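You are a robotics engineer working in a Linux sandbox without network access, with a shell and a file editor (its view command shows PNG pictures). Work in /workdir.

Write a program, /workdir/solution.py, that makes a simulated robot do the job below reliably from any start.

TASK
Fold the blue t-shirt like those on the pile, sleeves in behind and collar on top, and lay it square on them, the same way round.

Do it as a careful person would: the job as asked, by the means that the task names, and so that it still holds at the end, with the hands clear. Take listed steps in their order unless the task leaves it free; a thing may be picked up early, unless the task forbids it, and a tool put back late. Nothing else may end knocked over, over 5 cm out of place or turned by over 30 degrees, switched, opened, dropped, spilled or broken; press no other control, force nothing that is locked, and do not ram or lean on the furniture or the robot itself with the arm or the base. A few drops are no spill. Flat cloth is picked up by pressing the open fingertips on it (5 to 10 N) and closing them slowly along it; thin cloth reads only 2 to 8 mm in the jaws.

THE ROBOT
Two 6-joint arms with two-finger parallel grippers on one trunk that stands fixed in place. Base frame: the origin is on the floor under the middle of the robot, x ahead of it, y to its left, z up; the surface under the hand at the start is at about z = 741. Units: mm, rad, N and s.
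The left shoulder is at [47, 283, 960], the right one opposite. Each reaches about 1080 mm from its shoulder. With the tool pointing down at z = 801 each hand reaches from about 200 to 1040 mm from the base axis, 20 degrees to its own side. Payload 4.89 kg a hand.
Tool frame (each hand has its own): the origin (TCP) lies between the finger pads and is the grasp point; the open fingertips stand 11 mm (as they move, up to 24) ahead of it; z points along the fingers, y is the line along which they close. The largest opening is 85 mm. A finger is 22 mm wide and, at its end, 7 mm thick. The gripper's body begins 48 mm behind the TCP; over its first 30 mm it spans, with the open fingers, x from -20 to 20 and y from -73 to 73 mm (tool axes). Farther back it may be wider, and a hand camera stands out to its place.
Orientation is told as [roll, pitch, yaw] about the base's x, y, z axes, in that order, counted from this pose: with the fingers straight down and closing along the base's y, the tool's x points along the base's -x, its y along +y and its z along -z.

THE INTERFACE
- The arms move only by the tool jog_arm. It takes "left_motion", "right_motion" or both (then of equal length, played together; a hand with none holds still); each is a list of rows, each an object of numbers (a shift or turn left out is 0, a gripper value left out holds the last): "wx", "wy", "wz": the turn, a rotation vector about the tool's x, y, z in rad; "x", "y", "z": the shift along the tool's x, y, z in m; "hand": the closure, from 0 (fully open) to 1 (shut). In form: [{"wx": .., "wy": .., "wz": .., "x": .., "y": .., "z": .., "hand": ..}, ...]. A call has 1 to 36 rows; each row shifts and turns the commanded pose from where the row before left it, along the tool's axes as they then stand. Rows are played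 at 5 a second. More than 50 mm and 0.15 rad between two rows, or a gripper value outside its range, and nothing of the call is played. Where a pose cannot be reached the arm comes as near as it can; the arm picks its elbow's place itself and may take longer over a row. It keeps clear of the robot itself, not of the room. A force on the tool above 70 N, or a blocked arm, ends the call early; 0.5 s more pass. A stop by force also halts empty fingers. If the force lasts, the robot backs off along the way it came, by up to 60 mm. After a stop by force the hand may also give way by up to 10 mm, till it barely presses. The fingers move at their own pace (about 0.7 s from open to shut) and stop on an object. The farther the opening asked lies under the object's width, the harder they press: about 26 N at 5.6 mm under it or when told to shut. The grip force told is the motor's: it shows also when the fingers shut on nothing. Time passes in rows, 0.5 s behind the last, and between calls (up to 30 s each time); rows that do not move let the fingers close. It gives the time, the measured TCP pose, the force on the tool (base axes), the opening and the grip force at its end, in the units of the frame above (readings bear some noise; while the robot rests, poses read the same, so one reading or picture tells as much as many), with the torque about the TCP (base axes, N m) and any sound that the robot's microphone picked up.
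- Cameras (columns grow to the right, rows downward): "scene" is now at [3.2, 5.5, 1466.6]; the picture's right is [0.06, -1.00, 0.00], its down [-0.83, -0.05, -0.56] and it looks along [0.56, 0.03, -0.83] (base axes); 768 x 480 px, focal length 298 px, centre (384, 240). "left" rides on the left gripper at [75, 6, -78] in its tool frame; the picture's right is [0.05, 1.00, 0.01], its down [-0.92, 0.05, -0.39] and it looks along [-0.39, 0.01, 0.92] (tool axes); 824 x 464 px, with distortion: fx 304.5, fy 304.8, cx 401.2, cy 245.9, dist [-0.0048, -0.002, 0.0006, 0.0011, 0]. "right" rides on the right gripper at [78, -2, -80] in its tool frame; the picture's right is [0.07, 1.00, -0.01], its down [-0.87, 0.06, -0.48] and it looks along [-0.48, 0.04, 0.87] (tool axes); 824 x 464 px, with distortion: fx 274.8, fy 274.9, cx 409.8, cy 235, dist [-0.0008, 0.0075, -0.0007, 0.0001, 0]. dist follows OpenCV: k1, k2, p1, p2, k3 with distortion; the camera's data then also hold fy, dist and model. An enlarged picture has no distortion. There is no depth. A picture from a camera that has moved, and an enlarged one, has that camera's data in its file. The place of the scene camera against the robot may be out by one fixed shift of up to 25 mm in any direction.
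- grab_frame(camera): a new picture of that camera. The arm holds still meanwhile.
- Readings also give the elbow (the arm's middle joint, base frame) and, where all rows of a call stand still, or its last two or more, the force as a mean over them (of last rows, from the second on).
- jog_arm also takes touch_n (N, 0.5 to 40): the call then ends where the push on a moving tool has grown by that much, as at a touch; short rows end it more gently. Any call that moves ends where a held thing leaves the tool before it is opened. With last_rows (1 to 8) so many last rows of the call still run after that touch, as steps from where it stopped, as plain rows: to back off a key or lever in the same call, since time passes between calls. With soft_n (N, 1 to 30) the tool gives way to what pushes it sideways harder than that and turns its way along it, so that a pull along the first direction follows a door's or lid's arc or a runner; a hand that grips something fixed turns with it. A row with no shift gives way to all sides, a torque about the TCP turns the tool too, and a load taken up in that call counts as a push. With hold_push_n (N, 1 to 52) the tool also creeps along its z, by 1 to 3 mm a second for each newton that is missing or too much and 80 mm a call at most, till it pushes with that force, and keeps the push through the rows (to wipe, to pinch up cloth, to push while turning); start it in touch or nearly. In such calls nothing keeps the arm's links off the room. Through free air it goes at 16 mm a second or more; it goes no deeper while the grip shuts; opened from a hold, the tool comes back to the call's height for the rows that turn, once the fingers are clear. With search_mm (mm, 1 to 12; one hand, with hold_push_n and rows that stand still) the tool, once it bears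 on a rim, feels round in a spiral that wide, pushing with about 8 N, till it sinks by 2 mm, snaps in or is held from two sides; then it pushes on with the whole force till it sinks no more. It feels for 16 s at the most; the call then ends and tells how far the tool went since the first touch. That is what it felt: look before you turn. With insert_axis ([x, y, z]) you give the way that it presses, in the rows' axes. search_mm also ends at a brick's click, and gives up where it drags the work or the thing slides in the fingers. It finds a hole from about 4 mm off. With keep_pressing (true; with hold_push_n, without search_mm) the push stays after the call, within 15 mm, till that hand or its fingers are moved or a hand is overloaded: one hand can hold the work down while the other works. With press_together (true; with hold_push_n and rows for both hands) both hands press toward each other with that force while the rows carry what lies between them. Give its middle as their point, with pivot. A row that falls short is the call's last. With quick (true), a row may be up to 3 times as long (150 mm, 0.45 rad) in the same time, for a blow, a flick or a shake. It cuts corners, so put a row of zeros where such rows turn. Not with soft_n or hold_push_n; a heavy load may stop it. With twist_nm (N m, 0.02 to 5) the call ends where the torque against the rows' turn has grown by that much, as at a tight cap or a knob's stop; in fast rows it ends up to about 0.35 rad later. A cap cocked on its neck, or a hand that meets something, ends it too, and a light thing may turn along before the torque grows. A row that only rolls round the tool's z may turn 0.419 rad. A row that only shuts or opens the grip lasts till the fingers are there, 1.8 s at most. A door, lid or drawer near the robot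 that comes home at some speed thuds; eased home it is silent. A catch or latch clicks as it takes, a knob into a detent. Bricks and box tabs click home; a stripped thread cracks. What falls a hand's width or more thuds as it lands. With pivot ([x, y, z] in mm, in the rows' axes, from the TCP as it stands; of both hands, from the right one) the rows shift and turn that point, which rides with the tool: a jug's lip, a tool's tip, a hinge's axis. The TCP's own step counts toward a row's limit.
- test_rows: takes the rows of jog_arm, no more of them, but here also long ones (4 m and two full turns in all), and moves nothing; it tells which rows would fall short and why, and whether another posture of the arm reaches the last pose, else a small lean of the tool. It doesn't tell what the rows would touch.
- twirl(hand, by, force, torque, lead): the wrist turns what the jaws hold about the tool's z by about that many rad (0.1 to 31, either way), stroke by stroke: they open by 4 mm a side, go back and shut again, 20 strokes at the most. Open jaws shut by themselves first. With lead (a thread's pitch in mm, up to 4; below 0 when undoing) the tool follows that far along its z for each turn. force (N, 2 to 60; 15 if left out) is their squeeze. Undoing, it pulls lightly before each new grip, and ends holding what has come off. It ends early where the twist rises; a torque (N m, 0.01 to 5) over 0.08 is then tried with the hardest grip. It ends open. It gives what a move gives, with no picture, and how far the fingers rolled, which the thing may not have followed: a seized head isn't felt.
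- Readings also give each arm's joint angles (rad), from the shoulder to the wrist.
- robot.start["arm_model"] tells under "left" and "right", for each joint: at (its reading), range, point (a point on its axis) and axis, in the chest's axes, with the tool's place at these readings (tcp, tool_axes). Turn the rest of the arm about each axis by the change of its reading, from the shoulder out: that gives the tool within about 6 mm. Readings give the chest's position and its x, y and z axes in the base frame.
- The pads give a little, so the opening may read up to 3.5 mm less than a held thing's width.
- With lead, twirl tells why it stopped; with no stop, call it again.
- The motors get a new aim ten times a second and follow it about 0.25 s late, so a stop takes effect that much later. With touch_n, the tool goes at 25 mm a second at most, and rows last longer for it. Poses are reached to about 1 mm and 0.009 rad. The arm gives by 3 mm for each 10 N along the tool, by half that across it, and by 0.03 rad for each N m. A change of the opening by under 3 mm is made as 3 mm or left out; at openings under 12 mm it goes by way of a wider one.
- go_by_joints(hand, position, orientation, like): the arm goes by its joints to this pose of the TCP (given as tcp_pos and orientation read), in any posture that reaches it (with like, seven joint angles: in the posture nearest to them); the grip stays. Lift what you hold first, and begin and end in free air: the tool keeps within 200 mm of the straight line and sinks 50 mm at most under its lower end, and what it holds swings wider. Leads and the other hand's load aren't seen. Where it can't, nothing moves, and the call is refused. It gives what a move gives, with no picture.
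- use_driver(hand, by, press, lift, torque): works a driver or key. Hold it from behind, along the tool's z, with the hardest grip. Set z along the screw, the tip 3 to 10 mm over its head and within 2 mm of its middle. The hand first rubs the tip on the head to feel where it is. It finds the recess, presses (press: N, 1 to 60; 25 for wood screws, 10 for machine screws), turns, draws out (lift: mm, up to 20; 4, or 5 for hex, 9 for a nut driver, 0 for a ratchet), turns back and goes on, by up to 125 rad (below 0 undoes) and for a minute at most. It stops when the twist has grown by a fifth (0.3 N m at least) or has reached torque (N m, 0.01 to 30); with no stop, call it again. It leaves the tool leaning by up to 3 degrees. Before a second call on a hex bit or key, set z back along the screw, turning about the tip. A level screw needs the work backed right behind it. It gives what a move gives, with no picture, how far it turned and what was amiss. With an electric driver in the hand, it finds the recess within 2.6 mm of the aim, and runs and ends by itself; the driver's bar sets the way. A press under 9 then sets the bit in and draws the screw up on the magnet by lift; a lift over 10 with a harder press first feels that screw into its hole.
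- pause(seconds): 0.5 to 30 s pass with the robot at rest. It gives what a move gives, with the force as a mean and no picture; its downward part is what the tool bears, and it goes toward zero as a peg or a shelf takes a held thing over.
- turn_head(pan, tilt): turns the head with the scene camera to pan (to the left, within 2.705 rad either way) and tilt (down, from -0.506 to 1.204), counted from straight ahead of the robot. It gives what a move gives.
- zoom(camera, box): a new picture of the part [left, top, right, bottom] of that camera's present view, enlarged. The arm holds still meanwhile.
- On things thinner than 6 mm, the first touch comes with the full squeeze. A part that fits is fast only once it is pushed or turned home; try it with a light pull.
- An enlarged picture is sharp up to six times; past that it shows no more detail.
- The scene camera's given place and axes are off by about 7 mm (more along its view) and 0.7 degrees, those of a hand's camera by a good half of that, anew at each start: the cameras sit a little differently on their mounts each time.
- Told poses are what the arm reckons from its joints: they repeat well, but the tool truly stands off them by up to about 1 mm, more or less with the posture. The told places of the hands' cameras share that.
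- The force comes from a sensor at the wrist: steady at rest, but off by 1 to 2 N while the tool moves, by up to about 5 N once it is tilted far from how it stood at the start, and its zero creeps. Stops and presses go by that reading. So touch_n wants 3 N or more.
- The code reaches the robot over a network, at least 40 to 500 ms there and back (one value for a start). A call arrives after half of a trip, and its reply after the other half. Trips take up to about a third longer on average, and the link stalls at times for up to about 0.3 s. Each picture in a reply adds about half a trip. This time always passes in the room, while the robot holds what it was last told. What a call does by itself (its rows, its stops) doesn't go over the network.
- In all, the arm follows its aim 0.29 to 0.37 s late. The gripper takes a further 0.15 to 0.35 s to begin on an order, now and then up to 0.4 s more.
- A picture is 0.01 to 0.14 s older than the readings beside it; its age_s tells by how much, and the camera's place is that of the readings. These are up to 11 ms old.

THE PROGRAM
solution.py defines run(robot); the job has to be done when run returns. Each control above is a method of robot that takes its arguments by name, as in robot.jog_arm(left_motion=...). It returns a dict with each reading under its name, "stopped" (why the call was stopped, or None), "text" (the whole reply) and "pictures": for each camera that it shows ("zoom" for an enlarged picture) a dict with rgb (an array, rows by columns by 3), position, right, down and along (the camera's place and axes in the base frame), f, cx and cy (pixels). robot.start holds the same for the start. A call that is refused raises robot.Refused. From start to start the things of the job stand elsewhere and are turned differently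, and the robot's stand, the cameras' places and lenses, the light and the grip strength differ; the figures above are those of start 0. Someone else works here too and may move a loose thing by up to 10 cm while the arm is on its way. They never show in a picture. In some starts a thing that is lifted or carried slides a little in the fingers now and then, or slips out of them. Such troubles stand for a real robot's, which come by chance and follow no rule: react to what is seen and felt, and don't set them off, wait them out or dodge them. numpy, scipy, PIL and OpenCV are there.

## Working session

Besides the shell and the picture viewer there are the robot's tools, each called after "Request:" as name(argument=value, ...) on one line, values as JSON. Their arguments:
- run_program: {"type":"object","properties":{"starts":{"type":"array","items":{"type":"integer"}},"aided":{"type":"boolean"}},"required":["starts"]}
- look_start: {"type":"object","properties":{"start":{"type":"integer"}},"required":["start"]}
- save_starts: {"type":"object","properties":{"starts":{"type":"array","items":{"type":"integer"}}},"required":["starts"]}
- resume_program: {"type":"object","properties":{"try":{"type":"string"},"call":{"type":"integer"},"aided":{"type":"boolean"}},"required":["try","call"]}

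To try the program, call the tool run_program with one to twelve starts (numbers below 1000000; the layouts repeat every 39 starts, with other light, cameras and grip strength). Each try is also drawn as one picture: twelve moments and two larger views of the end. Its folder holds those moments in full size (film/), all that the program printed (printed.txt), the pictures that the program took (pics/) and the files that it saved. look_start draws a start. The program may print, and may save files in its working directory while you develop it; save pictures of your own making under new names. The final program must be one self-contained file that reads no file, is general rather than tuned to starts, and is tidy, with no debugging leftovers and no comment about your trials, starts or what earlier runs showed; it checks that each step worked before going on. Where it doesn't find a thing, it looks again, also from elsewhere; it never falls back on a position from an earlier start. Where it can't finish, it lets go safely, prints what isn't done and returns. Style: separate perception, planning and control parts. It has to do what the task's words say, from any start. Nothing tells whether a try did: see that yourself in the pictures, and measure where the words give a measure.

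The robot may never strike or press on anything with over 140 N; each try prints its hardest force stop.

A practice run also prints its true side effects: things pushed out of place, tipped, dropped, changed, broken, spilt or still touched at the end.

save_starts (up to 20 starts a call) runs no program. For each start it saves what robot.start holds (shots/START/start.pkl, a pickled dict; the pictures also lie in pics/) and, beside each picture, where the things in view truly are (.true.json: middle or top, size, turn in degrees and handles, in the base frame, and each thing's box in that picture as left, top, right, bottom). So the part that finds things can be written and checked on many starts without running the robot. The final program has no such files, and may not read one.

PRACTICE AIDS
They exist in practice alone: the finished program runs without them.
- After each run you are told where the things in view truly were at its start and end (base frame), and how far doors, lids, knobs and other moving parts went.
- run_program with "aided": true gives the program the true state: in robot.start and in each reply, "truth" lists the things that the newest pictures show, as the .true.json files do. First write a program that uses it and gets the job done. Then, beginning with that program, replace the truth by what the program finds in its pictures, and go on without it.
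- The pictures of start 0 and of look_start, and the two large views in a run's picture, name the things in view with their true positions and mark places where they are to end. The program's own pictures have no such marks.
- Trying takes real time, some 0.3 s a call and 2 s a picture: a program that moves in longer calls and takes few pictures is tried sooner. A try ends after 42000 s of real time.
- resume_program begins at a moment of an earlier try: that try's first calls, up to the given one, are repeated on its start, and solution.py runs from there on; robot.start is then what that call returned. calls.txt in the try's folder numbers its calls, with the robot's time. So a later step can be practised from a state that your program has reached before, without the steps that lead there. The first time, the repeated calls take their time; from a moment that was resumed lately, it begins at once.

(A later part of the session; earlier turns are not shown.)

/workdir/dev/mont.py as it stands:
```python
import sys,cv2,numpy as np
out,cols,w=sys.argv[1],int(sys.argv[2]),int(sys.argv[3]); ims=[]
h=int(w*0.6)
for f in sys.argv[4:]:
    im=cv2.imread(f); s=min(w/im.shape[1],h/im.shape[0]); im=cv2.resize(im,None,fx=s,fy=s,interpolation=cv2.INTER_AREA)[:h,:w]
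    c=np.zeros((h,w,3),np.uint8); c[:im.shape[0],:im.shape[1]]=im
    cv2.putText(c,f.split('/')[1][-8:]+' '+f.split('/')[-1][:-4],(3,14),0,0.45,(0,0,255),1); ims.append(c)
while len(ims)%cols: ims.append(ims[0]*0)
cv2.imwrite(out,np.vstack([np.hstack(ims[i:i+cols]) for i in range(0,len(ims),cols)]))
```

View /tmp/m.png

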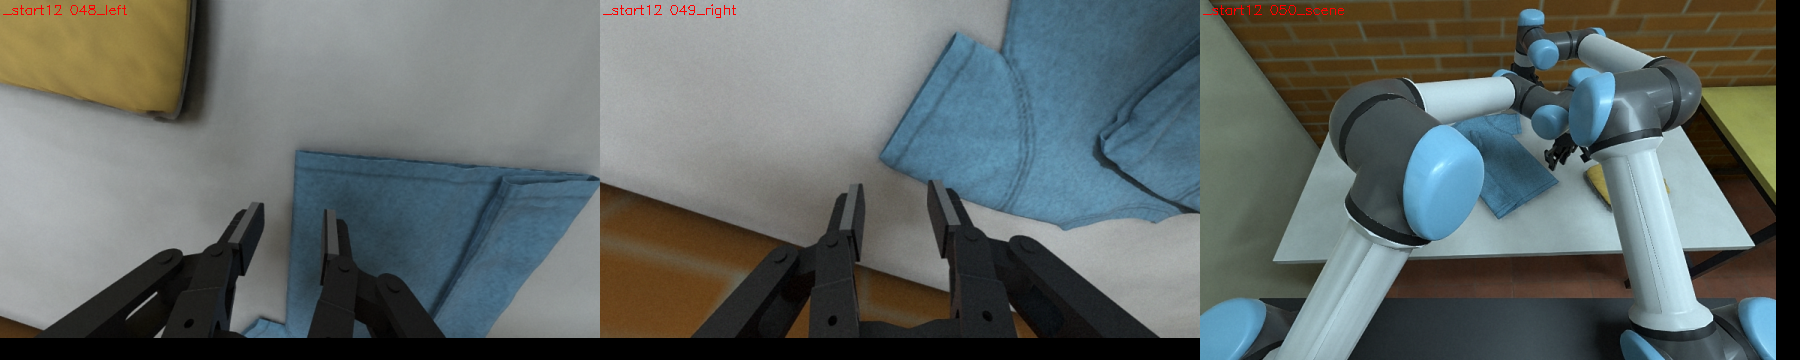

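```bash
cd /workdir; cat dev/lib0.py; ls dev; ls runs | sed 's/_start.*//' | uniq -c
```

```text
import time, pickle
import numpy as np, cv2
from scipy.spatial.transform import Rotation as Rot
R0 = np.diag([-1., 1., -1.])
def Rz(a): return Rot.from_euler('z', a).as_matrix()
def down(yaw): return Rz(yaw) @ R0
def hand_of(gap): return float(np.clip(1 - gap / 85., 0, 1))

class Bot:
    def __init__(s, robot):
        s.r = robot; s.last = robot.start; s.n = 0; s.t0=time.time()
    def pose(s, h):
        return np.array(s.last[h + '_tcp_pos'], float), Rot.from_euler('xyz', s.last[h + '_orientation']).as_matrix() @ R0
    def rep(s, tag=''):
        l = s.last
        print('%-10s t=%.1f rt=%.0f' % (tag, l['time'], time.time()-s.t0), *['| %s %s %s F%s gap %s gf %s' % (h[0], l[h + '_tcp_pos'], l[h + '_orientation'], l[h + '_contact_force'], l[h + '_finger_gap'], l[h + '_finger_force']) for h in ('left', 'right')], l['stopped'])
    def jog(s, tag='', **kw):
        s.last = s.r.jog_arm(**kw); s.rep(tag); return s.last
    def follow(s, paths, tag='', **kw):
        """paths: hand -> list of (p, R, hand or None)"""
        n = max(len(p) for p in paths.values())
        paths={h:list(p)+[p[-1]]*(n-len(p)) for h,p in paths.items()}
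        fine={h:[] for h in paths}; prev={h:s.pose(h) for h in paths}
        for i in range(n):
            m=max(max(1,int(np.ceil(np.linalg.norm(p[i][0]-prev[h][0])/49)),int(np.ceil(Rot.from_matrix(prev[h][1].T@p[i][1]).magnitude()/.147))) for h,p in paths.items())
            for h,p in paths.items():
                w=Rot.from_matrix(prev[h][1].T@p[i][1]).as_rotvec()
                fine[h]+=[(prev[h][0]+(p[i][0]-prev[h][0])*k/m,prev[h][1]@Rot.from_rotvec(w*k/m).as_matrix(),p[i][2]) for k in range(1,m+1)]
                prev[h]=p[i][:2]
        paths=fine; n=max(len(p) for p in paths.values())
        rows = {}
        for h, path in paths.items():
            p, R = s.pose(h); out = []
            path = list(path) + [path[-1]] * (n - len(path))
            for q, Q, g in path:
                d = R.T @ (q - p) / 1000; w = Rot.from_matrix(R.T @ Q).as_rotvec()
                row = dict(x=d[0], y=d[1], z=d[2], wx=w[0], wy=w[1], wz=w[2])
                row = {k: float(v) for k, v in row.items()}
                if g is not None: row['hand'] = float(g)
                out.append(row); p, R = q, Q
            rows[h] = out
        for i in range(0, n, 36):
            s.jog(tag, **{h + '_motion': r[i:i + 36] for h, r in rows.items()}, **kw)
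            if s.last['stopped']: break
        return s.last
    def go(s, goals, step=45., turn=0.14, tag='go', **kw):
        n = 1
        for h, (q, Q, g) in goals.items():
            p, R = s.pose(h)
            n = max(n, int(np.ceil(np.linalg.norm(np.array(q) - p) / step)), int(np.ceil(Rot.from_matrix(R.T @ Q).magnitude() / turn)))
        paths = {}
        for h, (q, Q, g) in goals.items():
            p, R = s.pose(h); w = Rot.from_matrix(R.T @ Q).as_rotvec()
            paths[h] = [(p + (np.array(q) - p) * k / n, R @ Rot.from_rotvec(w * k / n).as_matrix(), g) for k in range(1, n + 1)]
        return s.follow(paths, tag, **kw)
    def zoom_at(s, P, half, cam='scene'):
        c = s.scene
        d = np.array(P, float) - c['position']; z = d @ c['along']
        u = c['cx'] + c['f'] * (d @ c['right']) / z; v = c['cy'] + c['f'] * (d @ c['down']) / z
        r = c['f'] * half / z
        return s.r.zoom(camera=cam, box=[int(max(0,u - r*1.3)), int(max(0,v - r)), int(min(768,u + r*1.3)), int(min(480,v + r))])
def truth(rep):
    t = rep['truth']
    if isinstance(t, dict): t = t['things']
    return t
def tip(gap): return float(np.interp(gap,[0,20,40,60,75,85],[24,23.7,22,18.5,14.5,11]))
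class Frame:
    def __init__(s,o,ang,z):
        s.o=np.array([o[0],o[1],z]); s.a=ang; s.u=np.array([np.cos(ang),np.sin(ang),0]); s.v=np.array([-s.u[1],s.u[0],0])
    def P(s,u,v,h=0): return s.o+u*s.u+v*s.v+np.array([0,0,h])
def shirt_frame(T):
    sh = [t for t in T if t['name'].startswith('blue')][0]
    oc=np.array(sh['own_corners']); hm=(oc[0]+oc[1])/2; d=np.array(sh['neck'])-hm
    return Frame(hm,np.arctan2(d[1],d[0]),sh['centre'][2]-2)
def at(tipp,R,gap,g='same'):
    return (tipp-R[:,2]*tip(gap),R,hand_of(gap) if g=='same' else g)
def pinch(b,hands,gap,force=7,n=10):
    b.jog('press',**{h+'_motion':[{}]*6 for h in hands},hold_push_n=force)
    for k in range(5):
        g0=max(b.last[h+'_finger_gap'] for h in hands)
        b.jog('close',**{h+'_motion':[{'hand':hand_of(g)} for g in np.linspace(b.last[h+'_finger_gap'],0,int(g0/4)+2)[1:]]+[{}]*2 for h in hands},hold_push_n=force)
        if not b.last['stopped']: break
UP=np.array([0,0,1.])
def unit(v): return v/np.linalg.norm(v)
def jaw(out,yaw_near,lean=0.):
    """tool closing along out; lean>0 puts the wrist toward out"""
    y=np.arctan2(out[1],out[0])-np.pi/2
    y=y+np.pi*np.round((yaw_near-y)/np.pi)
    return Rot.from_rotvec(np.cross(UP,out)*lean).as_matrix()@down(y)
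def by_inner(p,out,R,gap):
    """pose that has the inner pad's tip at p"""
    y=R[:,1]*np.sign(R[:,1]@out)
    return at(p+y*gap/2,R,gap)
def inner_of(b,h,out):
    p,R=b.pose(h); gap=b.last[h+'_finger_gap']; y=R[:,1]*np.sign(R[:,1]@out)
    return p+R[:,2]*tip(gap)-y*gap/2
def edge_pinch(b,G,gap=44,lean=0.04,force=7,n=10,h0=6):
    R={h:jaw(g['out'],g['yaw'],lean) for h,g in G.items()}
    b.go({h:by_inner(g['p']+UP*50,g['out'],R[h],gap) for h,g in G.items()})
    b.go({h:by_inner(g['p']+UP*h0,g['out'],R[h],gap) for h,g in G.items()},step=15)
    b.jog('press',**{h+'_motion':[{}]*4 for h in G},hold_push_n=force)
    P={h:inner_of(b,h,g['out']) for h,g in G.items()}
    print('inner',{h:np.round(P[h]-G[h]['p'],1) for h in G})
    b.follow({h:[by_inner(P[h],g['out'],b.pose(h)[1],x) for x in list(np.linspace(gap,0,n+1)[1:])+[0]] for h,g in G.items()},'close')
    return R,P
def carry(b,G,R,P,rise=0.8,n=12):
    paths={}
    for h,g in G.items():
        d=g['to']-P[h]; r=np.linalg.norm(d[:2])/2; e=unit(d*[1,1,0]); path=[]
        for t in np.linspace(0,np.pi,n+1)[1:]:
            Q=Rot.from_rotvec(np.cross(UP,g.get('out2',e))*g['tilt']*np.clip((t-0.5)/2.4,0,1)).as_matrix()@Rz(g.get('turn',0)*t/np.pi)@R[h]
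            path.append(at(P[h]+d*(1-np.cos(t))/2+UP*rise*r*np.sin(t),Q,0))
        paths[h]=path
    b.follow(paths,'arc')
def release(b,G,sweep=30,gap=36):
    paths={}
    for h,g in G.items():
        e=g.get('out2',unit((g['to']-g['p'])*[1,1,0])); Q=b.pose(h)[1]; p=inner_of(b,h,e)
        path=[by_inner(p,e,Q,x) for x in (0,gap/2,gap)]
        path=[(a,c,hand_of(gap)) for a,c,_ in path]
        path+=[by_inner(p+e*sweep*k/3,e,Q,gap) for k in (1,2,3)]
        path+=[by_inner(p+e*(sweep+5*k)+UP*25*k,e,Q,gap) for k in (1,2)]
        paths[h]=path
    b.follow(paths,'release')
def park(b): b.go({'left':([550,300,1000],down(0),None),'right':([550,-300,1000],down(0),None)})
def show(b,F,r):
    for t in truth(r):
        if t['name'].startswith('blue'):
            f=lambda P:np.round((np.array(P)-F.o)@np.array([F.u,F.v,UP]).T).tolist()
            print('TRUTH own',f(t['own_corners']),'neck',f(t['neck']),'corners',f(t['corners']),'top',t['top_z']-F.o[2])
KEYS= {0: [504.9, 244.3], 1: [524.6, 198.7], 2: [689.8, 329.5], 3: [521.4, 206.2], 4: [654.9, 392.1], 5: [550.6, 415.7], 6: [507.4, 238.4], 7: [672.1, 252.5], 8: [511.7, 227.4], 9: [691.0, 372.9], 10: [626.1, 197.2], 11: [531.5, 338.9], 12: [560.9, 218.0], 13: [594.2, 180.4], 14: [590.6, 270.3], 15: [549.5, 110.0], 16: [576.9, 255.5], 17: [678.6, 335.3], 18: [635.8, 430.7], 19: [520.6, 208.5]}
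def which(robot): return min(KEYS,key=lambda i:np.linalg.norm(np.array(KEYS[i])-robot.start['left_tcp_pos'][:2]))
import builtins
_log=open('log.txt','w')
def print(*a): builtins.print(*a,file=_log,flush=True)
def release2(b,G,gap=20,sweep=25,climb=0.3):
    b.jog('open',**{h+'_motion':[{'hand':hand_of(gap),'z':-1e-4},{},{}] for h in G})
    paths={}
    for h,g in G.items():
        e=g.get('out2',unit((g['to']-g['p'])*[1,1,0])); p,Q=b.pose(h)
        d=(e+UP*climb)*sweep
        paths[h]=[(p+d*k/2,Q,None) for k in (1,2)]+[(p+d+UP*40,Q,None)]
    b.follow(paths,'release')

def release3(b,G,gap=30,sweep=30):
    """trailing finger stays while the jaws open, then brushes over the hook at height g['brush']"""
    paths={}
    for h,g in G.items():
        e=g.get('out2',unit((g['to']-g['p'])*[1,1,0])); Q=b.pose(h)[1]; p=inner_of(b,h,e)
        p2=np.array([p[0],p[1],g['p'][2]+g['brush']])
        path=[by_inner(p,e,Q,x) for x in (0.2,gap/2,gap)]
        path=[(a,c,hand_of(gap)) for a,c,_ in path]
        path+=[by_inner(p2+e*sweep*k/3,e,Q,gap) for k in (0,1,2,3)]
        path+=[by_inner(p2+e*(sweep+5)+UP*45,e,Q,gap)]
        paths[h]=path
    b.follow(paths,'release')
def blue(b): return [t for t in truth(b.last) if t['name'].startswith('blue')][0]
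def pile_frame(T):
    p=max([t for t in T if t['name'].startswith('folded')], key=lambda t: t['top_z']); c=np.array(p['corners'])
    i=int(np.argmin(np.linalg.norm((c-np.roll(c,-1,0))[:,:2],axis=1))); c=np.roll(c,-i,0)
    a=(c[0]+c[1])/2; d=(c[2]+c[3])/2-a
    return Frame(a,np.arctan2(d[1],d[0]),p['top_z']-2)
def side_folds(b,F,vs=96,vh=89):
    for s,far,near in ((1,'left','right'),(-1,'right','left')):
        oc=np.array(blue(b)['own_corners']); oc[:,2]=F.o[2]
        hem=max(oc[:2],key=lambda p:s*p@F.v); tp=max(oc[2:],key=lambda p:s*p@F.v)
        p=tp-(F.v*s*np.cos(.2)+F.u*np.sin(.2))*30
        q=hem+F.u*22-F.v*s*27
        mir=lambda p,vf:p-2*F.v*((p-F.o)@F.v-s*vf-2)
        ex=0 if s==1 else 7
        G={far:dict(p=p,out=F.v*s,yaw=F.a,to=mir(p,vs)+UP*(16+ex),tilt=0,brush=10+ex),
           near:dict(p=q,out=F.v*s,yaw=F.a,to=mir(q,vh)+UP*16,tilt=0,brush=10)}
        R,P=edge_pinch(b,G,gap=37,n=7)
        carry(b,G,R,P,n=10)
        release3(b,G,gap=26)
        park(b)
        b.last['truth']=truth(b.zoom_at(F.P(220,0,0),220)); show(b,F,b.last)
def half_fold(b,F,ue=424,vg=66,bite=32,rise=.7,h=30,brush=22,tilt=0):
    G={hd:dict(p=F.P(bite,vg*s),out=-F.u,yaw=F.a-s*np.pi/2,to=F.P(ue-bite,vg*s,h),tilt=tilt,brush=brush) for hd,s in (('left',1),('right',-1))}
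    R,P=edge_pinch(b,G,gap=bite+10,lean=0.08,h0=9,n=7)
    carry(b,G,R,P,rise=rise,n=16)
    release3(b,G,gap=26)
    park(b)
    b.last['truth']=truth(b.zoom_at(F.P(320,0,0),170)); show(b,F,b.last)
def by_outer(p,out,R,gap):
    y=R[:,1]*np.sign(R[:,1]@out)
    return at(p-y*gap/2,R,gap)
def scoop(b,h,p,out,yaw,tilt,adv,gap=50,other={},other2={},back=15):
    R=jaw(out,yaw,tilt); hh=7*np.sin(tilt)+2
    b.go({h:by_outer(p+out*back+UP*50,out,R,gap),**other})
    b.go({h:by_outer(p+out*back+UP*hh,out,R,gap),**other2},step=15)
    q=p-out*adv+UP*hh
    b.go({h:by_outer(q,out,R,gap)},step=12)
    return q,R
def shut(b,h,q,out,R,gap,rise=0):
    b.follow({h:[by_outer(q+UP*(1+rise*(1-x/gap)),out,R,x)[:2]+(hand_of(max(0,x-8)),) for x in list(np.linspace(gap,0,6))+[0]]},'close')
def packet_frame(b,z):
    t=blue(b); c=np.array(t['centre']); d=np.array(t['neck'])-c
    return Frame(c,np.arctan2(d[1],d[0]),z)
def wrap(a): return (a+np.pi)%(2*np.pi)-np.pi
def c2h(b,F,rise=.55,vg=70,ue=0):
    G={hd:dict(p=F.P(398,vg*s),out=F.u,yaw=F.a-s*np.pi/2,to=F.P(ue+32,vg*s,30),tilt=0,brush=24) for hd,s in (('left',1),('right',-1))}
    R,P=edge_pinch(b,G,gap=44,lean=0.08,h0=9,n=7)
    carry(b,G,R,P,rise=rise,n=16)
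    release3(b,G,gap=26)
    park(b)
    b.last['truth']=truth(b.zoom_at(F.P(110,0,0),170)); show(b,F,b.last)
def twist(b,K,goal,turn,force=4):
    y0=K.a+np.pi/2; y0+=np.pi*np.round((-turn/2-y0)/np.pi)
    b.go({'right':at(K.P(0,0,70),down(y0),85)})
    b.go({'right':at(K.P(0,0,14),down(y0),85)},step=20)
    b.jog('press',right_motion=[{}]*4,hold_push_n=force)
    p,R=b.pose('right')
    b.go({'right':(np.array([goal[0],goal[1],p[2]]),down(y0+turn),None)},step=20,tag='twist') if abs(turn)<3 else b.follow({'right':[(p+(np.array([goal[0],goal[1],p[2]])-p)*f,down(y0+turn*f),None) for f in np.linspace(0,1,24)[1:]]},'twist')
    p,R=b.pose('right')
    b.follow({'right':[(p+UP*45,R,None),(np.array([550,-300,1000]),down(0),None)]})
    b.last['truth']=truth(b.zoom_at(np.array([goal[0],goal[1],K.o[2]]),170))
def hammock(b,K,PF,tilt,adv,squeeze=0,w=86,gap=55,du=0):
    H=(('left',1),('right',-1))
    if K.v[1]<0: H=(('left',-1),('right',1))
    R={h:jaw(K.v*s,0,tilt) for h,s in H}; hh=7*np.sin(tilt)+1
    b.go({h:by_outer(K.P(du,s*(w+15),50),K.v*s,R[h],gap) for h,s in H})
    b.go({h:by_outer(K.P(du,s*(w+15),hh),K.v*s,R[h],gap) for h,s in H},step=15)
    b.go({h:by_outer(K.P(du,s*(w-adv),hh),K.v*s,R[h],gap) for h,s in H},step=12)
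    b.r.grab_frame(camera='right')
    b.follow({h:[by_outer(K.P(du,s*(w-adv),hh+1),K.v*s,R[h],x)[:2]+(hand_of(max(0,x-8)),) for x in list(np.linspace(gap,0,6))+[0]] for h,s in H},'close')
    b.r.grab_frame(camera='right')
    b.go({h:at(K.P(du,s*(w-adv-squeeze),150),R[h],0) for h,s in H},step=25,tag='lift')
    b.zoom_at(K.P(0,0,110),190); show(b,K,b.last)
    turn=wrap(PF.a-K.a); turn-=np.pi*np.round(turn/np.pi)
    K2=Frame(PF.P(106,0),K.a+turn,PF.o[2])
    R={h:Rz(turn)@R[h] for h in R}
    b.go({h:at(K2.P(du,s*(w-adv-squeeze),115),R[h],0) for h,s in H},step=30,tag='carry')
    b.go({h:at(K2.P(du,s*(w-adv+3),14),R[h],0) for h,s in H},step=20,tag='lay')
    b.r.grab_frame(camera='right')
    paths={}
    for h,s in H:
        q=K2.P(du,s*(w-adv+3),14)
        paths[h]=[by_outer(q,K2.v*s,R[h],x)[:2]+(hand_of(40),) for x in (1,20,40)]+[by_outer(q+K2.v*s*d,K2.v*s,R[h],40) for d in (12,24,36,50)]+[by_outer(q+K2.v*s*60+UP*45,K2.v*s,R[h],40)]
    b.follow(paths,'release')
    b.go({'left':([550,200,1000],down(0),0),'right':([700,-450,1050],down(0),0)})
    show(b,PF,b.zoom_at(PF.P(110,0,0),170))

def packet_box(b,z):
    """frame at the packet's middle, half width"""
    t=blue(b); c=np.array(t['corners']); m=c.mean(0); K=Frame(m,np.arctan2(*(np.array(t['neck'])-m)[1::-1]),z)
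    q=(c-K.o)@np.array([K.u,K.v]).T; d=c[q[:,0]>0].mean(0)-c[q[:,0]<0].mean(0)
    return Frame(m,np.arctan2(d[1],d[0]),z),np.abs(q[:,1]).mean()+3
def side_grip(b,h,p,out,yaw,mode,tilt,depth,gap=55):
    R=jaw(out,yaw,tilt); hh=7*np.sin(tilt)+0.5
    if mode=='pinch':
        G={h:dict(p=p-out*depth,out=out,yaw=yaw)}
        edge_pinch(b,G,gap=depth+14,lean=tilt,h0=14,n=9); return R
    b.go({h:by_outer(p+out*15+UP*50,out,R,gap)})
    b.go({h:by_outer(p+out*15+UP*hh,out,R,gap)},step=15)
    if mode=='scoop':
        b.go({h:by_outer(p-out*depth+UP*hh,out,R,gap)},step=12)
        b.r.grab_frame(camera=h)
        b.follow({h:[by_outer(p-out*depth+UP*(hh+1+10*(1-x/gap)),out,R,x)[:2]+(hand_of(max(0,x-8)),) for x in list(np.linspace(gap,0,6))+[0]]},'close')
    else:
        d0=depth-25/np.tan(tilt)
        b.go({h:by_outer(p-out*d0+UP*hh,out,R,gap)},step=12)
        b.r.grab_frame(camera=h)
        b.follow({h:[by_outer(p-out*max(d0,depth-x*np.cos(tilt))+UP*(hh+1),out,R,x)[:2]+(hand_of(max(0,x-6)),) for x in list(np.linspace(gap,0,10))+[0]]},'close')
    return R
def tip_of(b,h):
    p,R=b.pose(h); return p+R[:,2]*tip(b.last[h+'_finger_gap'])
def let_go(b,H):
    paths={}
    for h,out in H.items():
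        q=tip_of(b,h); R=b.pose(h)[1]
        paths[h]=[by_outer(q,out,R,x)[:2]+(hand_of(40),) for x in (1,20,40)]+[by_outer(q+out*d,out,R,40) for d in (12,24,36,50,62)]+[by_outer(q+out*70+UP*45,out,R,40)]
    b.follow(paths,'release')
def final_look(b,PF):
    b.go({'left':([550,200,1000],down(0),0),'right':(PF.P(107,0,200)+[15,0,0],down(0),0)})
    show(b,PF,b.r.grab_frame(camera='right'))
    b.go({'right':([720,-450,1080],down(0),0)})
    b.zoom_at(PF.P(110,0,0),170)
def flip_on(b,K,w,PF,du,mode,tilt,depth,gap=55,t2=.9):
    h='right'; out=-K.v
    R=side_grip(b,h,K.P(du,-w),out,0,mode,tilt,depth,gap)
    b.r.grab_frame(camera=h)
    L=2*w-depth; q=tip_of(b,h)
    b.follow({h:[at(q-out*L*.8*(1-np.cos(t))+UP*(L+25)*np.sin(t),jaw(out,0,tilt*(1-t/1.57)),0) for t in np.linspace(0,1.57,10)[1:]]},'lift')
    b.zoom_at(K.P(0,0,90),190); show(b,K,b.last)
    K2=Frame(PF.P(106,0),PF.a,PF.o[2]); o2=K2.v
    b.follow({h:[at(tip_of(b,h)+UP*45,jaw(out,0,0),0)]})
    b.go({h:at(K2.P(du,-w-30,L+30),jaw(o2,PF.a,0),0)},step=30,tag='carry')
    b.zoom_at(K2.P(0,0,60),190)
    path=[at(K2.P(du,-w-30,L+8),jaw(o2,PF.a,0),0)]
    path+=[at(K2.P(du,-w-30+(L+30)*np.sin(t),16+(L-30)*np.cos(t)),jaw(o2,PF.a,t2*min(1,t/1.0)),0) for t in np.linspace(0,1.57,13)]
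    b.follow({h:path},'lay')
    b.r.grab_frame(camera=h)
    let_go(b,{h:o2})
def drag_on(b,K,w,PF,du,mode,tilt,depth,gap=55,t2=1.1,hc=60):
    h='right'; out=-K.v
    R=side_grip(b,h,K.P(du,-w),out,0,mode,tilt,depth,gap)
    b.r.grab_frame(camera=h)
    K2=Frame(PF.P(106,0),PF.a,PF.o[2]); o2=-K2.v
    b.go({h:at(tip_of(b,h)+UP*(hc+35),jaw(out,0,t2),0)},step=20,tag='lift')
    b.zoom_at(K.P(0,0,60),190); show(b,K,b.last)
    b.go({h:at(K2.P(du,-w+depth+15,hc),jaw(o2,0,t2),0)},step=20,tag='carry')
    b.zoom_at(K2.P(0,0,30),190)
    b.go({h:at(K2.P(du,-w+depth,16),jaw(o2,0,t2),0)},step=15,tag='lay')
    b.r.grab_frame(camera=h)
    let_go(b,{h:o2})
def hammock2(b,K,w,PF,du,tilt=.8,adv=22,squeeze=12,gap=55):
    H=(('left',1),('right',-1))
    R={h:jaw(K.v*s,0,tilt) for h,s in H}; hh=7*np.sin(tilt)+.5
    b.go({h:by_outer(K.P(du,s*(w+15),50),K.v*s,R[h],gap) for h,s in H})
    b.go({h:by_outer(K.P(du,s*(w+15),hh),K.v*s,R[h],gap) for h,s in H},step=15)
    b.go({h:by_outer(K.P(du,s*(w-adv),hh),K.v*s,R[h],gap) for h,s in H},step=12)
    b.follow({h:[by_outer(K.P(du,s*(w-adv-squeeze*np.clip(1-x/30,0,1)),hh+1),K.v*s,R[h],x)[:2]+(hand_of(max(0,x-8)),) for x in list(np.linspace(gap,0,8))+[0]] for h,s in H},'close')
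    b.r.grab_frame(camera='right')
    e=w-adv-squeeze
    b.go({h:at(K.P(du-20,s*e,150),R[h],0) for h,s in H},step=25,tag='lift')
    b.zoom_at(K.P(0,0,110),190); show(b,K,b.last)
    K2=Frame(PF.P(106,0),PF.a,PF.o[2]); R={h:Rz(PF.a-K.a)@R[h] for h in R}
    b.go({h:at(K2.P(du-80,s*e,130),R[h],0) for h,s in H},step=30,tag='carry')
    b.zoom_at(K2.P(0,0,60),190)
    b.follow({h:[at(K2.P(du+a,s*e,z),R[h],0) for a,z in ((-75,110),(-60,90),(-45,72),(-30,56),(-17,42),(-6,28),(0,16))] for h,s in H},'lay')
    b.r.grab_frame(camera='right')
    let_go(b,{h:K2.v*s for h,s in H})
crop.py
dry.py
e1.py
e10.py
e2.py
e3.py
e4.py
e5.py
e6.py
e7.py
e8.py
e9.py
ed.py
ft.py
hook.py
hook2.py
kin.py
last.sh
lib0.py
mk.sh
mont.py
piles.py
plantest.py
rect.py
sum.sh
sum2.sh
      1 002
      1 003
      1 004
      2 005
     12 006
      6 007
      1 008
      6 009
      6 010
      6 011
     12 012
     12 013
      3 014
```

```bash
cd /workdir; for d in runs/012_start* runs/011_start*; do echo $d; grep -E '^(press|close|inner)' $d/log.txt | sed -n 7,9p | sed -E 's/\[-?[0-9.]+, -?[0-9.]+, -?[0-9.]+\] F/F/g' | cut -c1-230; done | head -60; ls runs/014_start16/pics | grep png | tr '\n' ' '; ls runs/014_start17/pics | grep png | tr '\n' ' '
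```

```text
runs/012_start0
press      t=43.2 rt=436 | l [707.3, 100.0, 765.5] F[0.8, 0.9, 7.9] gap 44.9 gf 0.6 | r [756.4, -31.2, 764.3] F[-0.6, -0.3, 6.5] gap 45.2 gf 1.1 None
inner {'left': array([-0.7, -0.4,  5.1]), 'right': array([-0.5, -0.3,  4.1])}
close      t=45.6 rt=494 | l [687.2, 92.4, 769.0] F[1.1, -0.4, 4.4] gap 4.8 gf 17.2 | r [736.2, -38.9, 768.5] F[1.7, 1.7, 7.2] gap 7.1 gf 7.6 None
runs/012_start1
press      t=42.9 rt=373 | l [283.8, -21.9, 773.9] F[-1.3, 2.2, 8.4] gap 38.8 gf 1.4 | r [295.8, -148.6, 776.1] F[0.2, -0.4, 1.2] gap 38.0 gf 0.0 None
inner {'left': array([ 1.1, -0.2,  3.4]), 'right': array([0.3, 0.5, 5.5])}
close      t=45.4 rt=434 | l [302.6, -20.7, 777.1] F[-2.0, -0.1, 4.6] gap 7.2 gf 13.2 | r [313.8, -147.1, 779.8] F[-0.7, 0.8, 1.3] gap 4.4 gf 5.2 None
runs/012_start10
press      t=40.0 rt=397 | l [443.1, -94.2, 762.2] F[-1.5, 0.6, 8.3] gap 38.8 gf 0.2 | r [466.4, -220.0, 762.7] F[-0.1, -0.5, 3.5] gap 37.6 gf 0.4 None
inner {'left': array([0.8, 0.2, 3.8]), 'right': array([-0.3,  0.1,  4.2])}
close      t=42.4 rt=459 | l [461.8, -90.7, 765.2] F[-1.9, -0.7, 5.2] gap 5.6 gf 42.7 | r [484.5, -216.4, 765.7] F[-0.6, 0.0, 2.7] gap 4.4 gf 59.4 None
runs/012_start11
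press      t=47.5 rt=416 | l [368.5, 118.8, 774.7] F[-1.4, 2.2, 11.3] gap 38.0 gf 1.5 | r [373.7, -8.5, 774.8] F[-0.3, -1.3, 7.4] gap 38.4 gf 0.3 None
inner {'left': array([0.9, 0.1, 4.2]), 'right': array([1.1, 0.7, 4.4])}
close      t=50.3 rt=481 | l [387.2, 119.7, 777.6] F[-1.8, -0.7, 8.1] gap 6.1 gf 16.8 | r [392.2, -8.0, 778.0] F[-1.8, 0.8, 4.4] gap 5.2 gf 12.6 None
runs/012_start15
press      t=41.5 rt=385 | l [346.8, 58.9, 765.3] F[-1.3, 0.5, 6.6] gap 37.6 gf 1.2 | r [328.2, -67.1, 768.9] F[-0.4, -1.5, 5.9] gap 38.1 gf 0.3 None
inner {'left': array([ 0.1, -0.3,  3.7]), 'right': array([0.3, 0.2, 7.4])}
close      t=44.6 rt=473 | l [365.2, 55.4, 768.1] F[-1.9, 0.7, 4.5] gap 4.4 gf 79.6 | r [346.8, -69.9, 770.5] F[-0.2, -0.4, 1.5] gap 5.3 gf 64.5 None
runs/012_start18
press      t=39.5 rt=375 | l [762.7, 199.4, 760.1] F[0.5, 0.6, 5.6] gap 44.8 gf 0.7 | r [768.3, 58.9, 758.8] F[-0.3, -0.5, 5.9] gap 44.3 gf 1.1 None
inner {'left': array([-0.2, -0.2,  5.7]), 'right': array([-0.6, -0.6,  4.3])}
close      t=42.4 rt=457 | l [741.2, 197.8, 763.2] F[1.9, 0.3, 5.2] gap 4.9 gf 8.8 | r [746.7, 58.6, 762.9] F[1.8, 1.0, 4.8] gap 4.1 gf 9.6 None
runs/012_start19
press      t=42.5 rt=404 | l [785.7, 72.3, 770.5] F[0.1, 0.8, 3.4] gap 44.0 gf 0.0 | r [785.3, -68.2, 770.0] F[-0.1, -1.2, 6.2] gap 44.8 gf 1.2 None
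inner {'left': array([-0. ,  0.3,  4. ]), 'right': array([-0.6, -0.2,  3.7])}
close      t=45.0 rt=473 | l [763.2, 71.7, 774.9] F[1.1, -0.4, 3.3] gap 3.6 gf 78.5 | r [764.0, -67.4, 774.3] F[1.8, -0.4, 5.6] gap 3.2 gf 85.2 None
runs/012_start2
press      t=39.6 rt=403 | l [425.8, 127.8, 774.3] F[-0.8, 1.6, 8.1] gap 38.2 gf 0.9 | r [415.0, 1.0, 773.9] F[-1.2, -1.4, 8.1] gap 38.2 gf 0.7 None
inner {'left': array([ 0.7, -0.8,  3.9]), 'right': array([ 1. , -0.1,  3.4])}
close      t=41.9 rt=465 | l [444.3, 126.3, 777.2] F[-1.8, -1.0, 5.2] gap 3.9 gf 38.7 | r [433.2, -0.0, 776.8] F[-1.2, 0.4, 5.9] gap 5.9 gf 10.0 None
runs/012_start5
press      t=39.2 rt=395 | l [788.7, 129.6, 764.9] F[1.2, 0.4, 3.5] gap 44.0 gf 0.5 | r [799.2, -10.2, 764.6] F[0.4, -0.6, 6.1] gap 44.0 gf 0.6 None
inner {'left': array([-0.3, -0.3,  4.4]), 'right': array([ 0.2, -0.3,  4. ])}
close      t=42.2 rt=485 | l [767.5, 128.0, 768.8] F[-0.2, -0.5, 3.8] gap 5.6 gf 12.2 | r [778.1, -11.3, 768.9] F[2.2, -0.6, 6.1] gap 3.1 gf 92.3 None
runs/012_start7
press      t=45.1 rt=489 | l [790.4, 137.1, 762.1] F[0.2, 0.3, 6.7] gap 44.8 gf 1.5 | r [804.3, -3.4, 762.1] F[-0.2, -0.2, 5.2] gap 44.0 gf 0.8 None
inner {'left': array([-0.3,  0.5,  4.7]), 'right': array([ 1. , -0.4,  4.6])}
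close      t=47.7 rt=547 | l [769.7, 134.2, 766.1] F[1.8, -0.8, 5.5] gap 5.7 gf 5.9 | r [783.4, -5.1, 766.5] F[1.9, 0.8, 4.1] gap 5.1 gf 10.0 None
runs/012_start8
press      t=45.4 rt=406 | l [348.2, 1.4, 765.3] F[-1.0, 0.8, 5.0] gap 38.5 gf 0.2 | r [352.9, -125.5, 766.0] F[-0.6, 0.0, 3.8] gap 38.1 gf 0.5 None
inner {'left': array([ 1.2, -1. ,  3.8]), 'right': array([0.7, 0.2, 4.5])}
close      t=47.8 rt=463 | l [366.7, 1.7, 768.2] F[-1.3, -1.2, 4.0] gap 5.6 gf 7.4 | r [371.7, -124.9, 769.5] F[-1.3, 0.5, 2.1] gap 4.9 gf 9.1 None
runs/012_start9
press      t=43.4 rt=406 | l [731.9, 186.1, 772.9] F[-0.1, -0.5, 6.3] gap 44.0 gf 0.5 | r [724.6, 46.6, 773.0] F[0.7, 0.0, 3.5] gap 44.0 gf 0.2 None
inner {'left': array([-0.8, -0.5,  4.4]), 'right': array([-0.9, -0.1,  4.6])}
close      t=46.5 rt=485 | l [710.4, 187.4, 777.1] F[-1.0, -0.5, 6.0] gap 2.9 gf 96.2 | r [703.4, 48.2, 777.6] F[0.2, 0.5, 3.7] gap 2.9 gf 96.9 None
runs/011_start0
press      t=42.0 rt=370 | l [708.1, 100.6, 764.9] F[0.6, 0.1, 5.6] gap 44.4 gf 0.5 | r [756.8, -31.8, 764.4] F[0.0, -0.4, 5.9] gap 44.9 gf 0.9 None
inner {'left': array([0.1, 0.3, 4.6]), 'right': array([ 0. , -0.8,  4.2])}
close      t=44.4 rt=415 | l [687.9, 93.1, 768.7] F[1.5, 0.0, 4.2] gap 4.1 gf 15.5 | r [736.2, -38.5, 769.0] F[1.4, 1.1, 4.4] gap 6.8 gf 6.8 None
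runs/011_start13
press      t=41.8 rt=369 | l [340.8, -41.8, 758.4] F[-0.3, 0.2, 3.9] gap 38.4 gf 0.7 | r [369.2, -167.3, 759.8] F[-1.1, -1.0, 3.4] gap 38.0 gf 0.2 None
inner {'left': array([0.6, 0.7, 3. ]), 'right': array([1.5, 0.3, 4.3])}
close      t=44.2 rt=409 | l [359.3, -38.3, 762.2] F[-1.5, -0.6, 2.5] gap 6.1 gf 9.9 | r [387.1, -163.0, 763.2] F[-1.4, 0.1, 3.2] gap 3.2 gf 64.7 None
runs/011_start19
press      t=42.2 rt=331 | l [371.7, 66.4, 771.2] F[0.4, -0.1, 2.9] gap 38.0 gf 0.2 | r [371.9, -61.5, 771.1] F[-1.0, -0.8, 8.4] gap 38.4 gf 0.4 None
inner {'left': array([ 0.5, -0. ,  3.7]), 'right': array([1. , 0.1, 3.7])}
close      t=44.8 rt=377 | l [390.4, 65.8, 774.1] F[-0.8, 0.2, 2.9] gap 3.2 gf 84.6 | r [390.8, -60.8, 773.6] F[-0.8, 0.3, 5.2] gap 3.2 gf 84.8 None
000_left.png 000_right.png 000_scene.png 003_scene.png 006_scene.png 008_left.png 009_right.png 018_right.png 019_right.png 022_right.png 024_right.png 027_left.png 028_right.png 030_left.png 031_right.png 032_scene.png 041_left.png 042_right.png 045_left.png 046_right.png 047_scene.png 056_left.png 057_right.png 060_left.png 061_right.png 062_scene.png 069_left.png 070_right.png 073_left.png 074_right.png 075_scene.png 084_right.png 087_left.png 088_right.png 089_scene.png 096_right.png 099_right.png 102_left.png 103_right.png 104_scene.png 108_left.png 109_right.png 110_scene.png 115_right.png 117_scene.png 118_zoom.png 000_left.png 000_right.png 000_scene.png 003_scene.png 006_scene.png 008_left.png 009_right.png 017_right.png 018_right.png 021_right.png 023_right.png 026_left.png 027_right.png 029_left.png 030_right.png 031_scene.png 040_left.png 041_right.png 044_left.png 045_right.png 047_left.png 048_right.png 049_scene.png 058_left.png 059_right.png 062_left.png 063_right.png 064_scene.png 072_left.png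 073_right.png 075_left.png 076_right.png 077_scene.png 086_right.png 089_left.png 090_right.png 091_scene.png 098_right.png 101_right.png 103_left.png 104_right.png 105_scene.png 109_left.png 110_right.png 111_scene.png 117_right.png 121_scene.png 122_zoom.png 
```

```bash
cd /workdir; python3 dev/mont.py /tmp/m.png 3 600 runs/014_start16/pics/{056_left,060_left,061_right}.png runs/014_start17/pics/{058_left,062_left,063_right}.png runs/014_start17/pics/{029_left,030_right,044_left}.png
```

```text
(no output)
```

View /tmp/m.png

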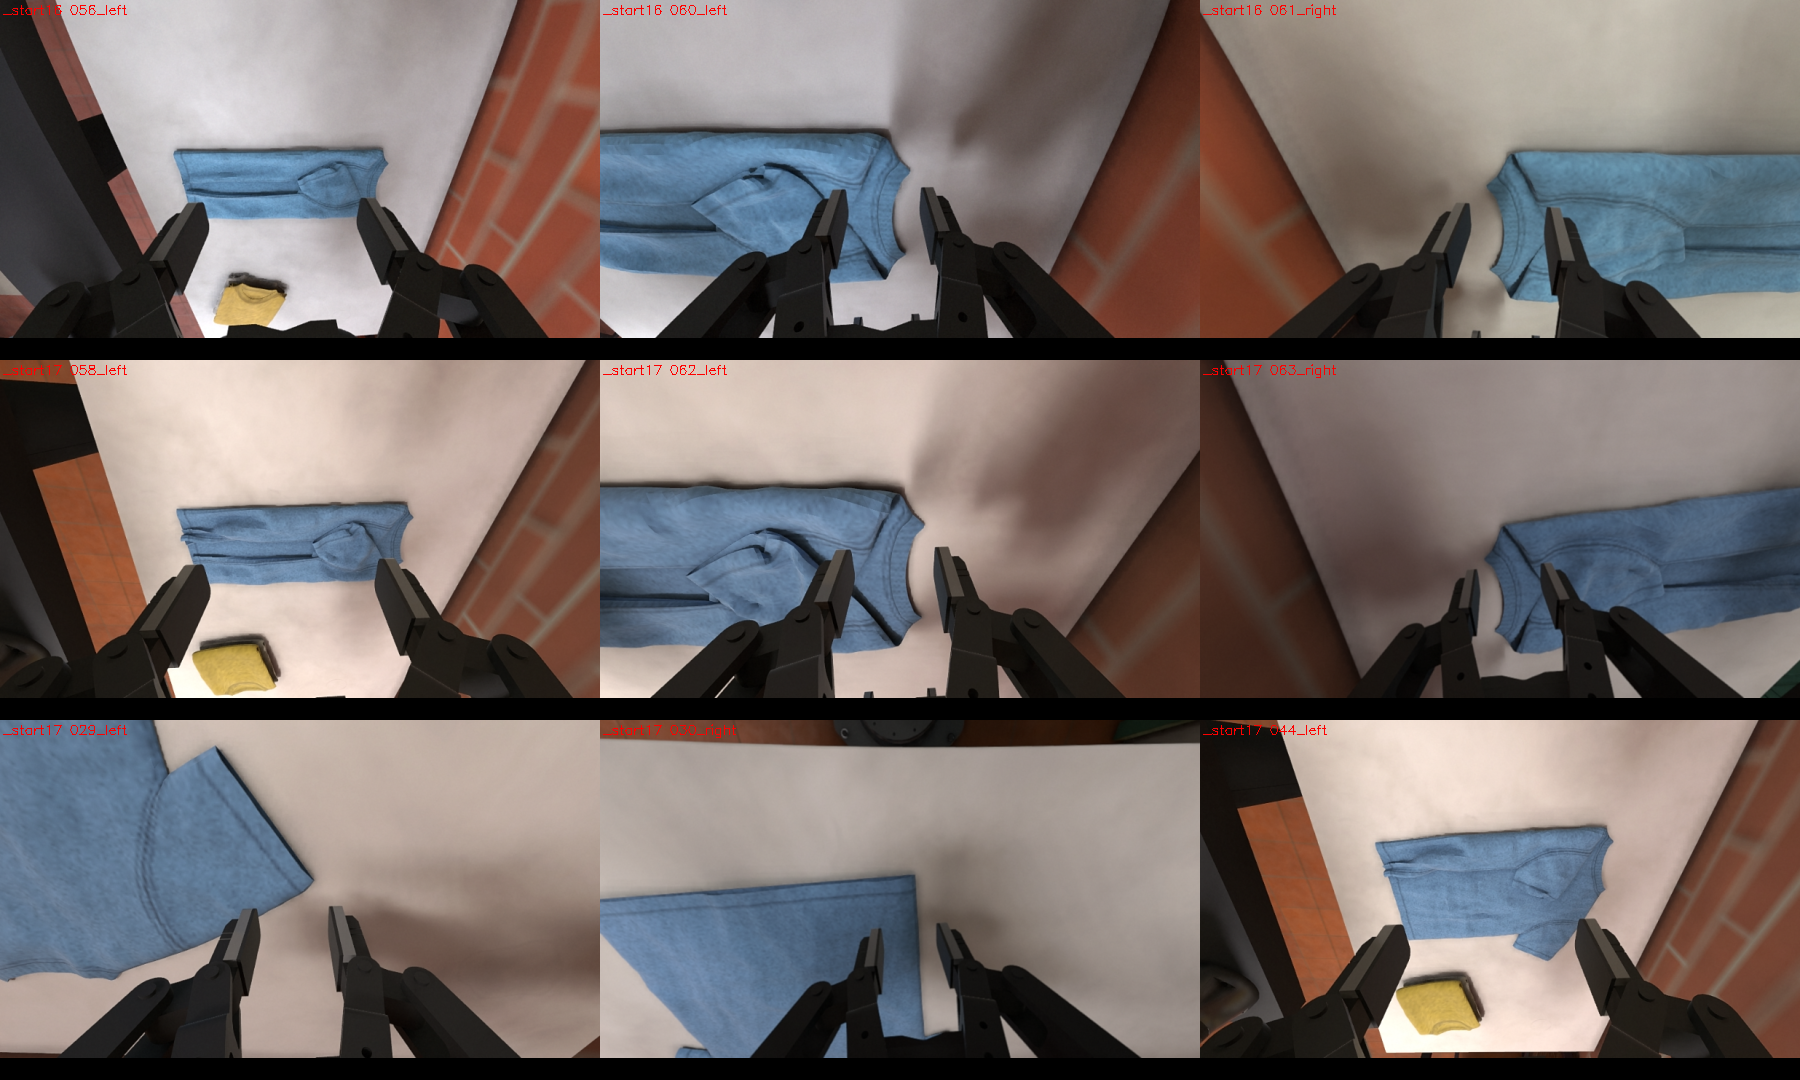

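```bash
cd /workdir; python3 - <<'E'
import cv2,numpy as np
ims=[]
for f,b in (('014_start17/pics/044_left',(220,130,520,330)),('014_start17/pics/058_left',(220,160,580,400)),('014_start17/pics/059_right',(220,130,620,396)),('014_start16/pics/041_left',(220,160,580,400))):
    im=cv2.imread('runs/'+f+'.png')[b[1]:b[3],b[0]:b[2]]; ims.append(cv2.resize(im,(750,500),interpolation=cv2.INTER_CUBIC))
cv2.imwrite('/tmp/m.png',np.vstack([np.hstack(ims[:2]),np.hstack(ims[2:])]))
E
```

```text
(no output)
```

View /tmp/m.png

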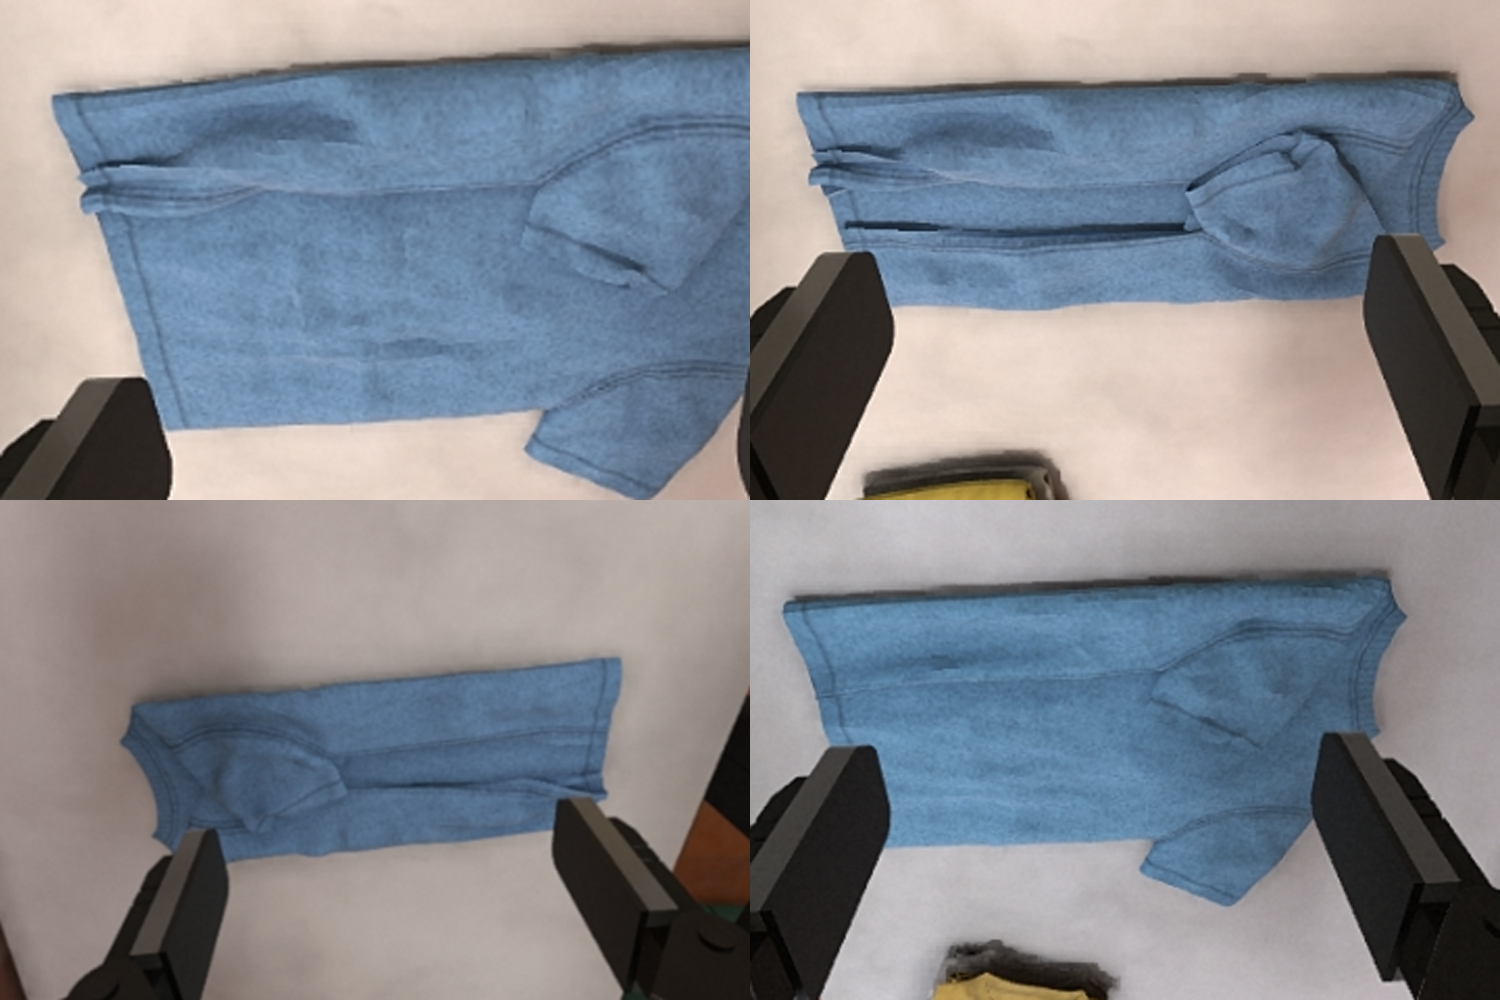

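```bash
cd /workdir; python3 dev/mont.py /tmp/m.png 3 620 runs/014_start16/pics/{108_left,109_right,110_scene}.png runs/014_start17/pics/{109_left,110_right,111_scene}.png; tail -12 runs/014_start17/log.txt | cut -c1-250; cat dev/e10.py
```

```text
J94 play<play<play_to_end t=155.5 rt=742 | l [483, -531, 821] F[1, 0, 0] gap 4.3 | r [607, -491, 818] F[1, 0, 0] gap 5.2 None
J95 play<play<let_go t=158.3 rt=779 | l [439, -549, 877] F[1, 0, -2] gap 40.3 | r [654, -472, 877] F[1, 0, -1] gap 40.0 None
J96 play<play<move t=166.3 rt=783 | l [438, 92, 1061] F[0, 0, 0] gap 85.1 | r [598, -481, 1004] F[1, 0, 0] gap 85.1 None
J97 play<play<move t=168.3 rt=785 | l [438, 349, 1135] F[0, 0, 0] gap 85.1 | r [598, -481, 1004] F[1, 0, 0] gap 85.1 None
SHORT left 5.3 0.0 time: 168.3 left_tcp_pos: [437.7, 348.9, 1134.7] left_orientation: [0.0, 0.003, 0.0] left_contact_force: [0.3, 0.1, 0.1] left_moment: [-0.03, 0.05, -0.02] left_finger_gap: 85.1 left_finger_force: 0.1 
PACKET box(532 -467 z783 a-71.2 L187 W173) off [-16.0, 6.0] turn -2.5 overhang 14
TRUTH packet own [[69, 43, 12], [81, -19, 14], [15, 49, 27], [10, -42, 22]] neck [81, 1, 10] corners [[-91, -86, 24], [84, -85, 12], [92, 65, 22], [-95, 88, 14]] mid [-10, 0, 19] top 50
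J99 play<play<move t=170.9 rt=787 | l [440, 350, 1130] F[0, 0, 0] gap 85.1 | r [440, -349, 1129] F[1, 0, 0] gap 85.1 None
J100 play<play<rise t=172.9 rt=788 | l [440, 350, 1190] F[0, 1, 0] gap 85.1 | r [440, -349, 1190] F[0, 1, 0] gap 85.1 None
J101 play<play<move t=174.3 rt=789 | l [440, 350, 1130] F[1, 0, 0] gap 85.1 | r [440, -350, 1130] F[0, 0, 1] gap 85.1 None
PRINT Stopped: an edge of the shirt lies 32 mm off the pile's. Not done: making sure that it lies square.
TRUTH final own [[55, 46, 12], [64, -16, 14], [1, 54, 27], [-7, -37, 22]] neck [65, 4, 10] corners [[-110, -76, 24], [64, -83, 12], [79, 67, 22], [-107, 98, 14]] mid [-26, 7, 19] top 50
V={1:dict(f='flip',a=dict(du=10,mode='scoop',tilt=.8,depth=30)),
   2:dict(f='flip',a=dict(du=10,mode='under',tilt=.8,depth=42)),
   8:dict(f='flip',a=dict(du=10,mode='pinch',tilt=.12,depth=40)),
   10:dict(f='flip',a=dict(du=10,mode='under',tilt=.5,depth=45,gap=65)),
   11:dict(f='flip',a=dict(du=10,mode='scoop',tilt=1.0,depth=40,gap=65)),
   15:dict(f='flip',a=dict(du=10,mode='pinch',tilt=.1,depth=58)),
   19:dict(f='drag',a=dict(du=20,mode='under',tilt=.8,depth=42)),
   7:dict(f='drag',a=dict(du=25,mode='pinch',tilt=.1,depth=55,hc=45,t2=1.2)),
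   9:dict(f='drag',a=dict(du=15,mode='scoop',tilt=.9,depth=35,hc=80)),
   0:dict(f='ham',a=dict(du=45)),
   18:dict(f='ham',a=dict(du=60)),
   5:dict(f='ham',a=dict(du=30)),
}
def run(robot):
    b = Bot(robot); b.scene = robot.start['pictures']['scene']
    F = shirt_frame(truth(robot.start)); v=V[which(robot)]; print(v)
    PF=pile_frame(truth(robot.start))
    side_folds(b,F,95,84)
    if v['f']!='flip':
        c2h(b,F,.55)
        K=packet_frame(b,F.o[2])
        twist(b,K,[520,-50],wrap(PF.a-K.a))
    else: half_fold(b,F,ue=405,vg=64,bite=28,rise=.55)
    K,w=packet_box(b,F.o[2]); show(b,K,b.last)
    dict(flip=flip_on,drag=drag_on,ham=hammock2)[v['f']](b,K,w,PF,**v['a'])
    final_look(b,PF)
```

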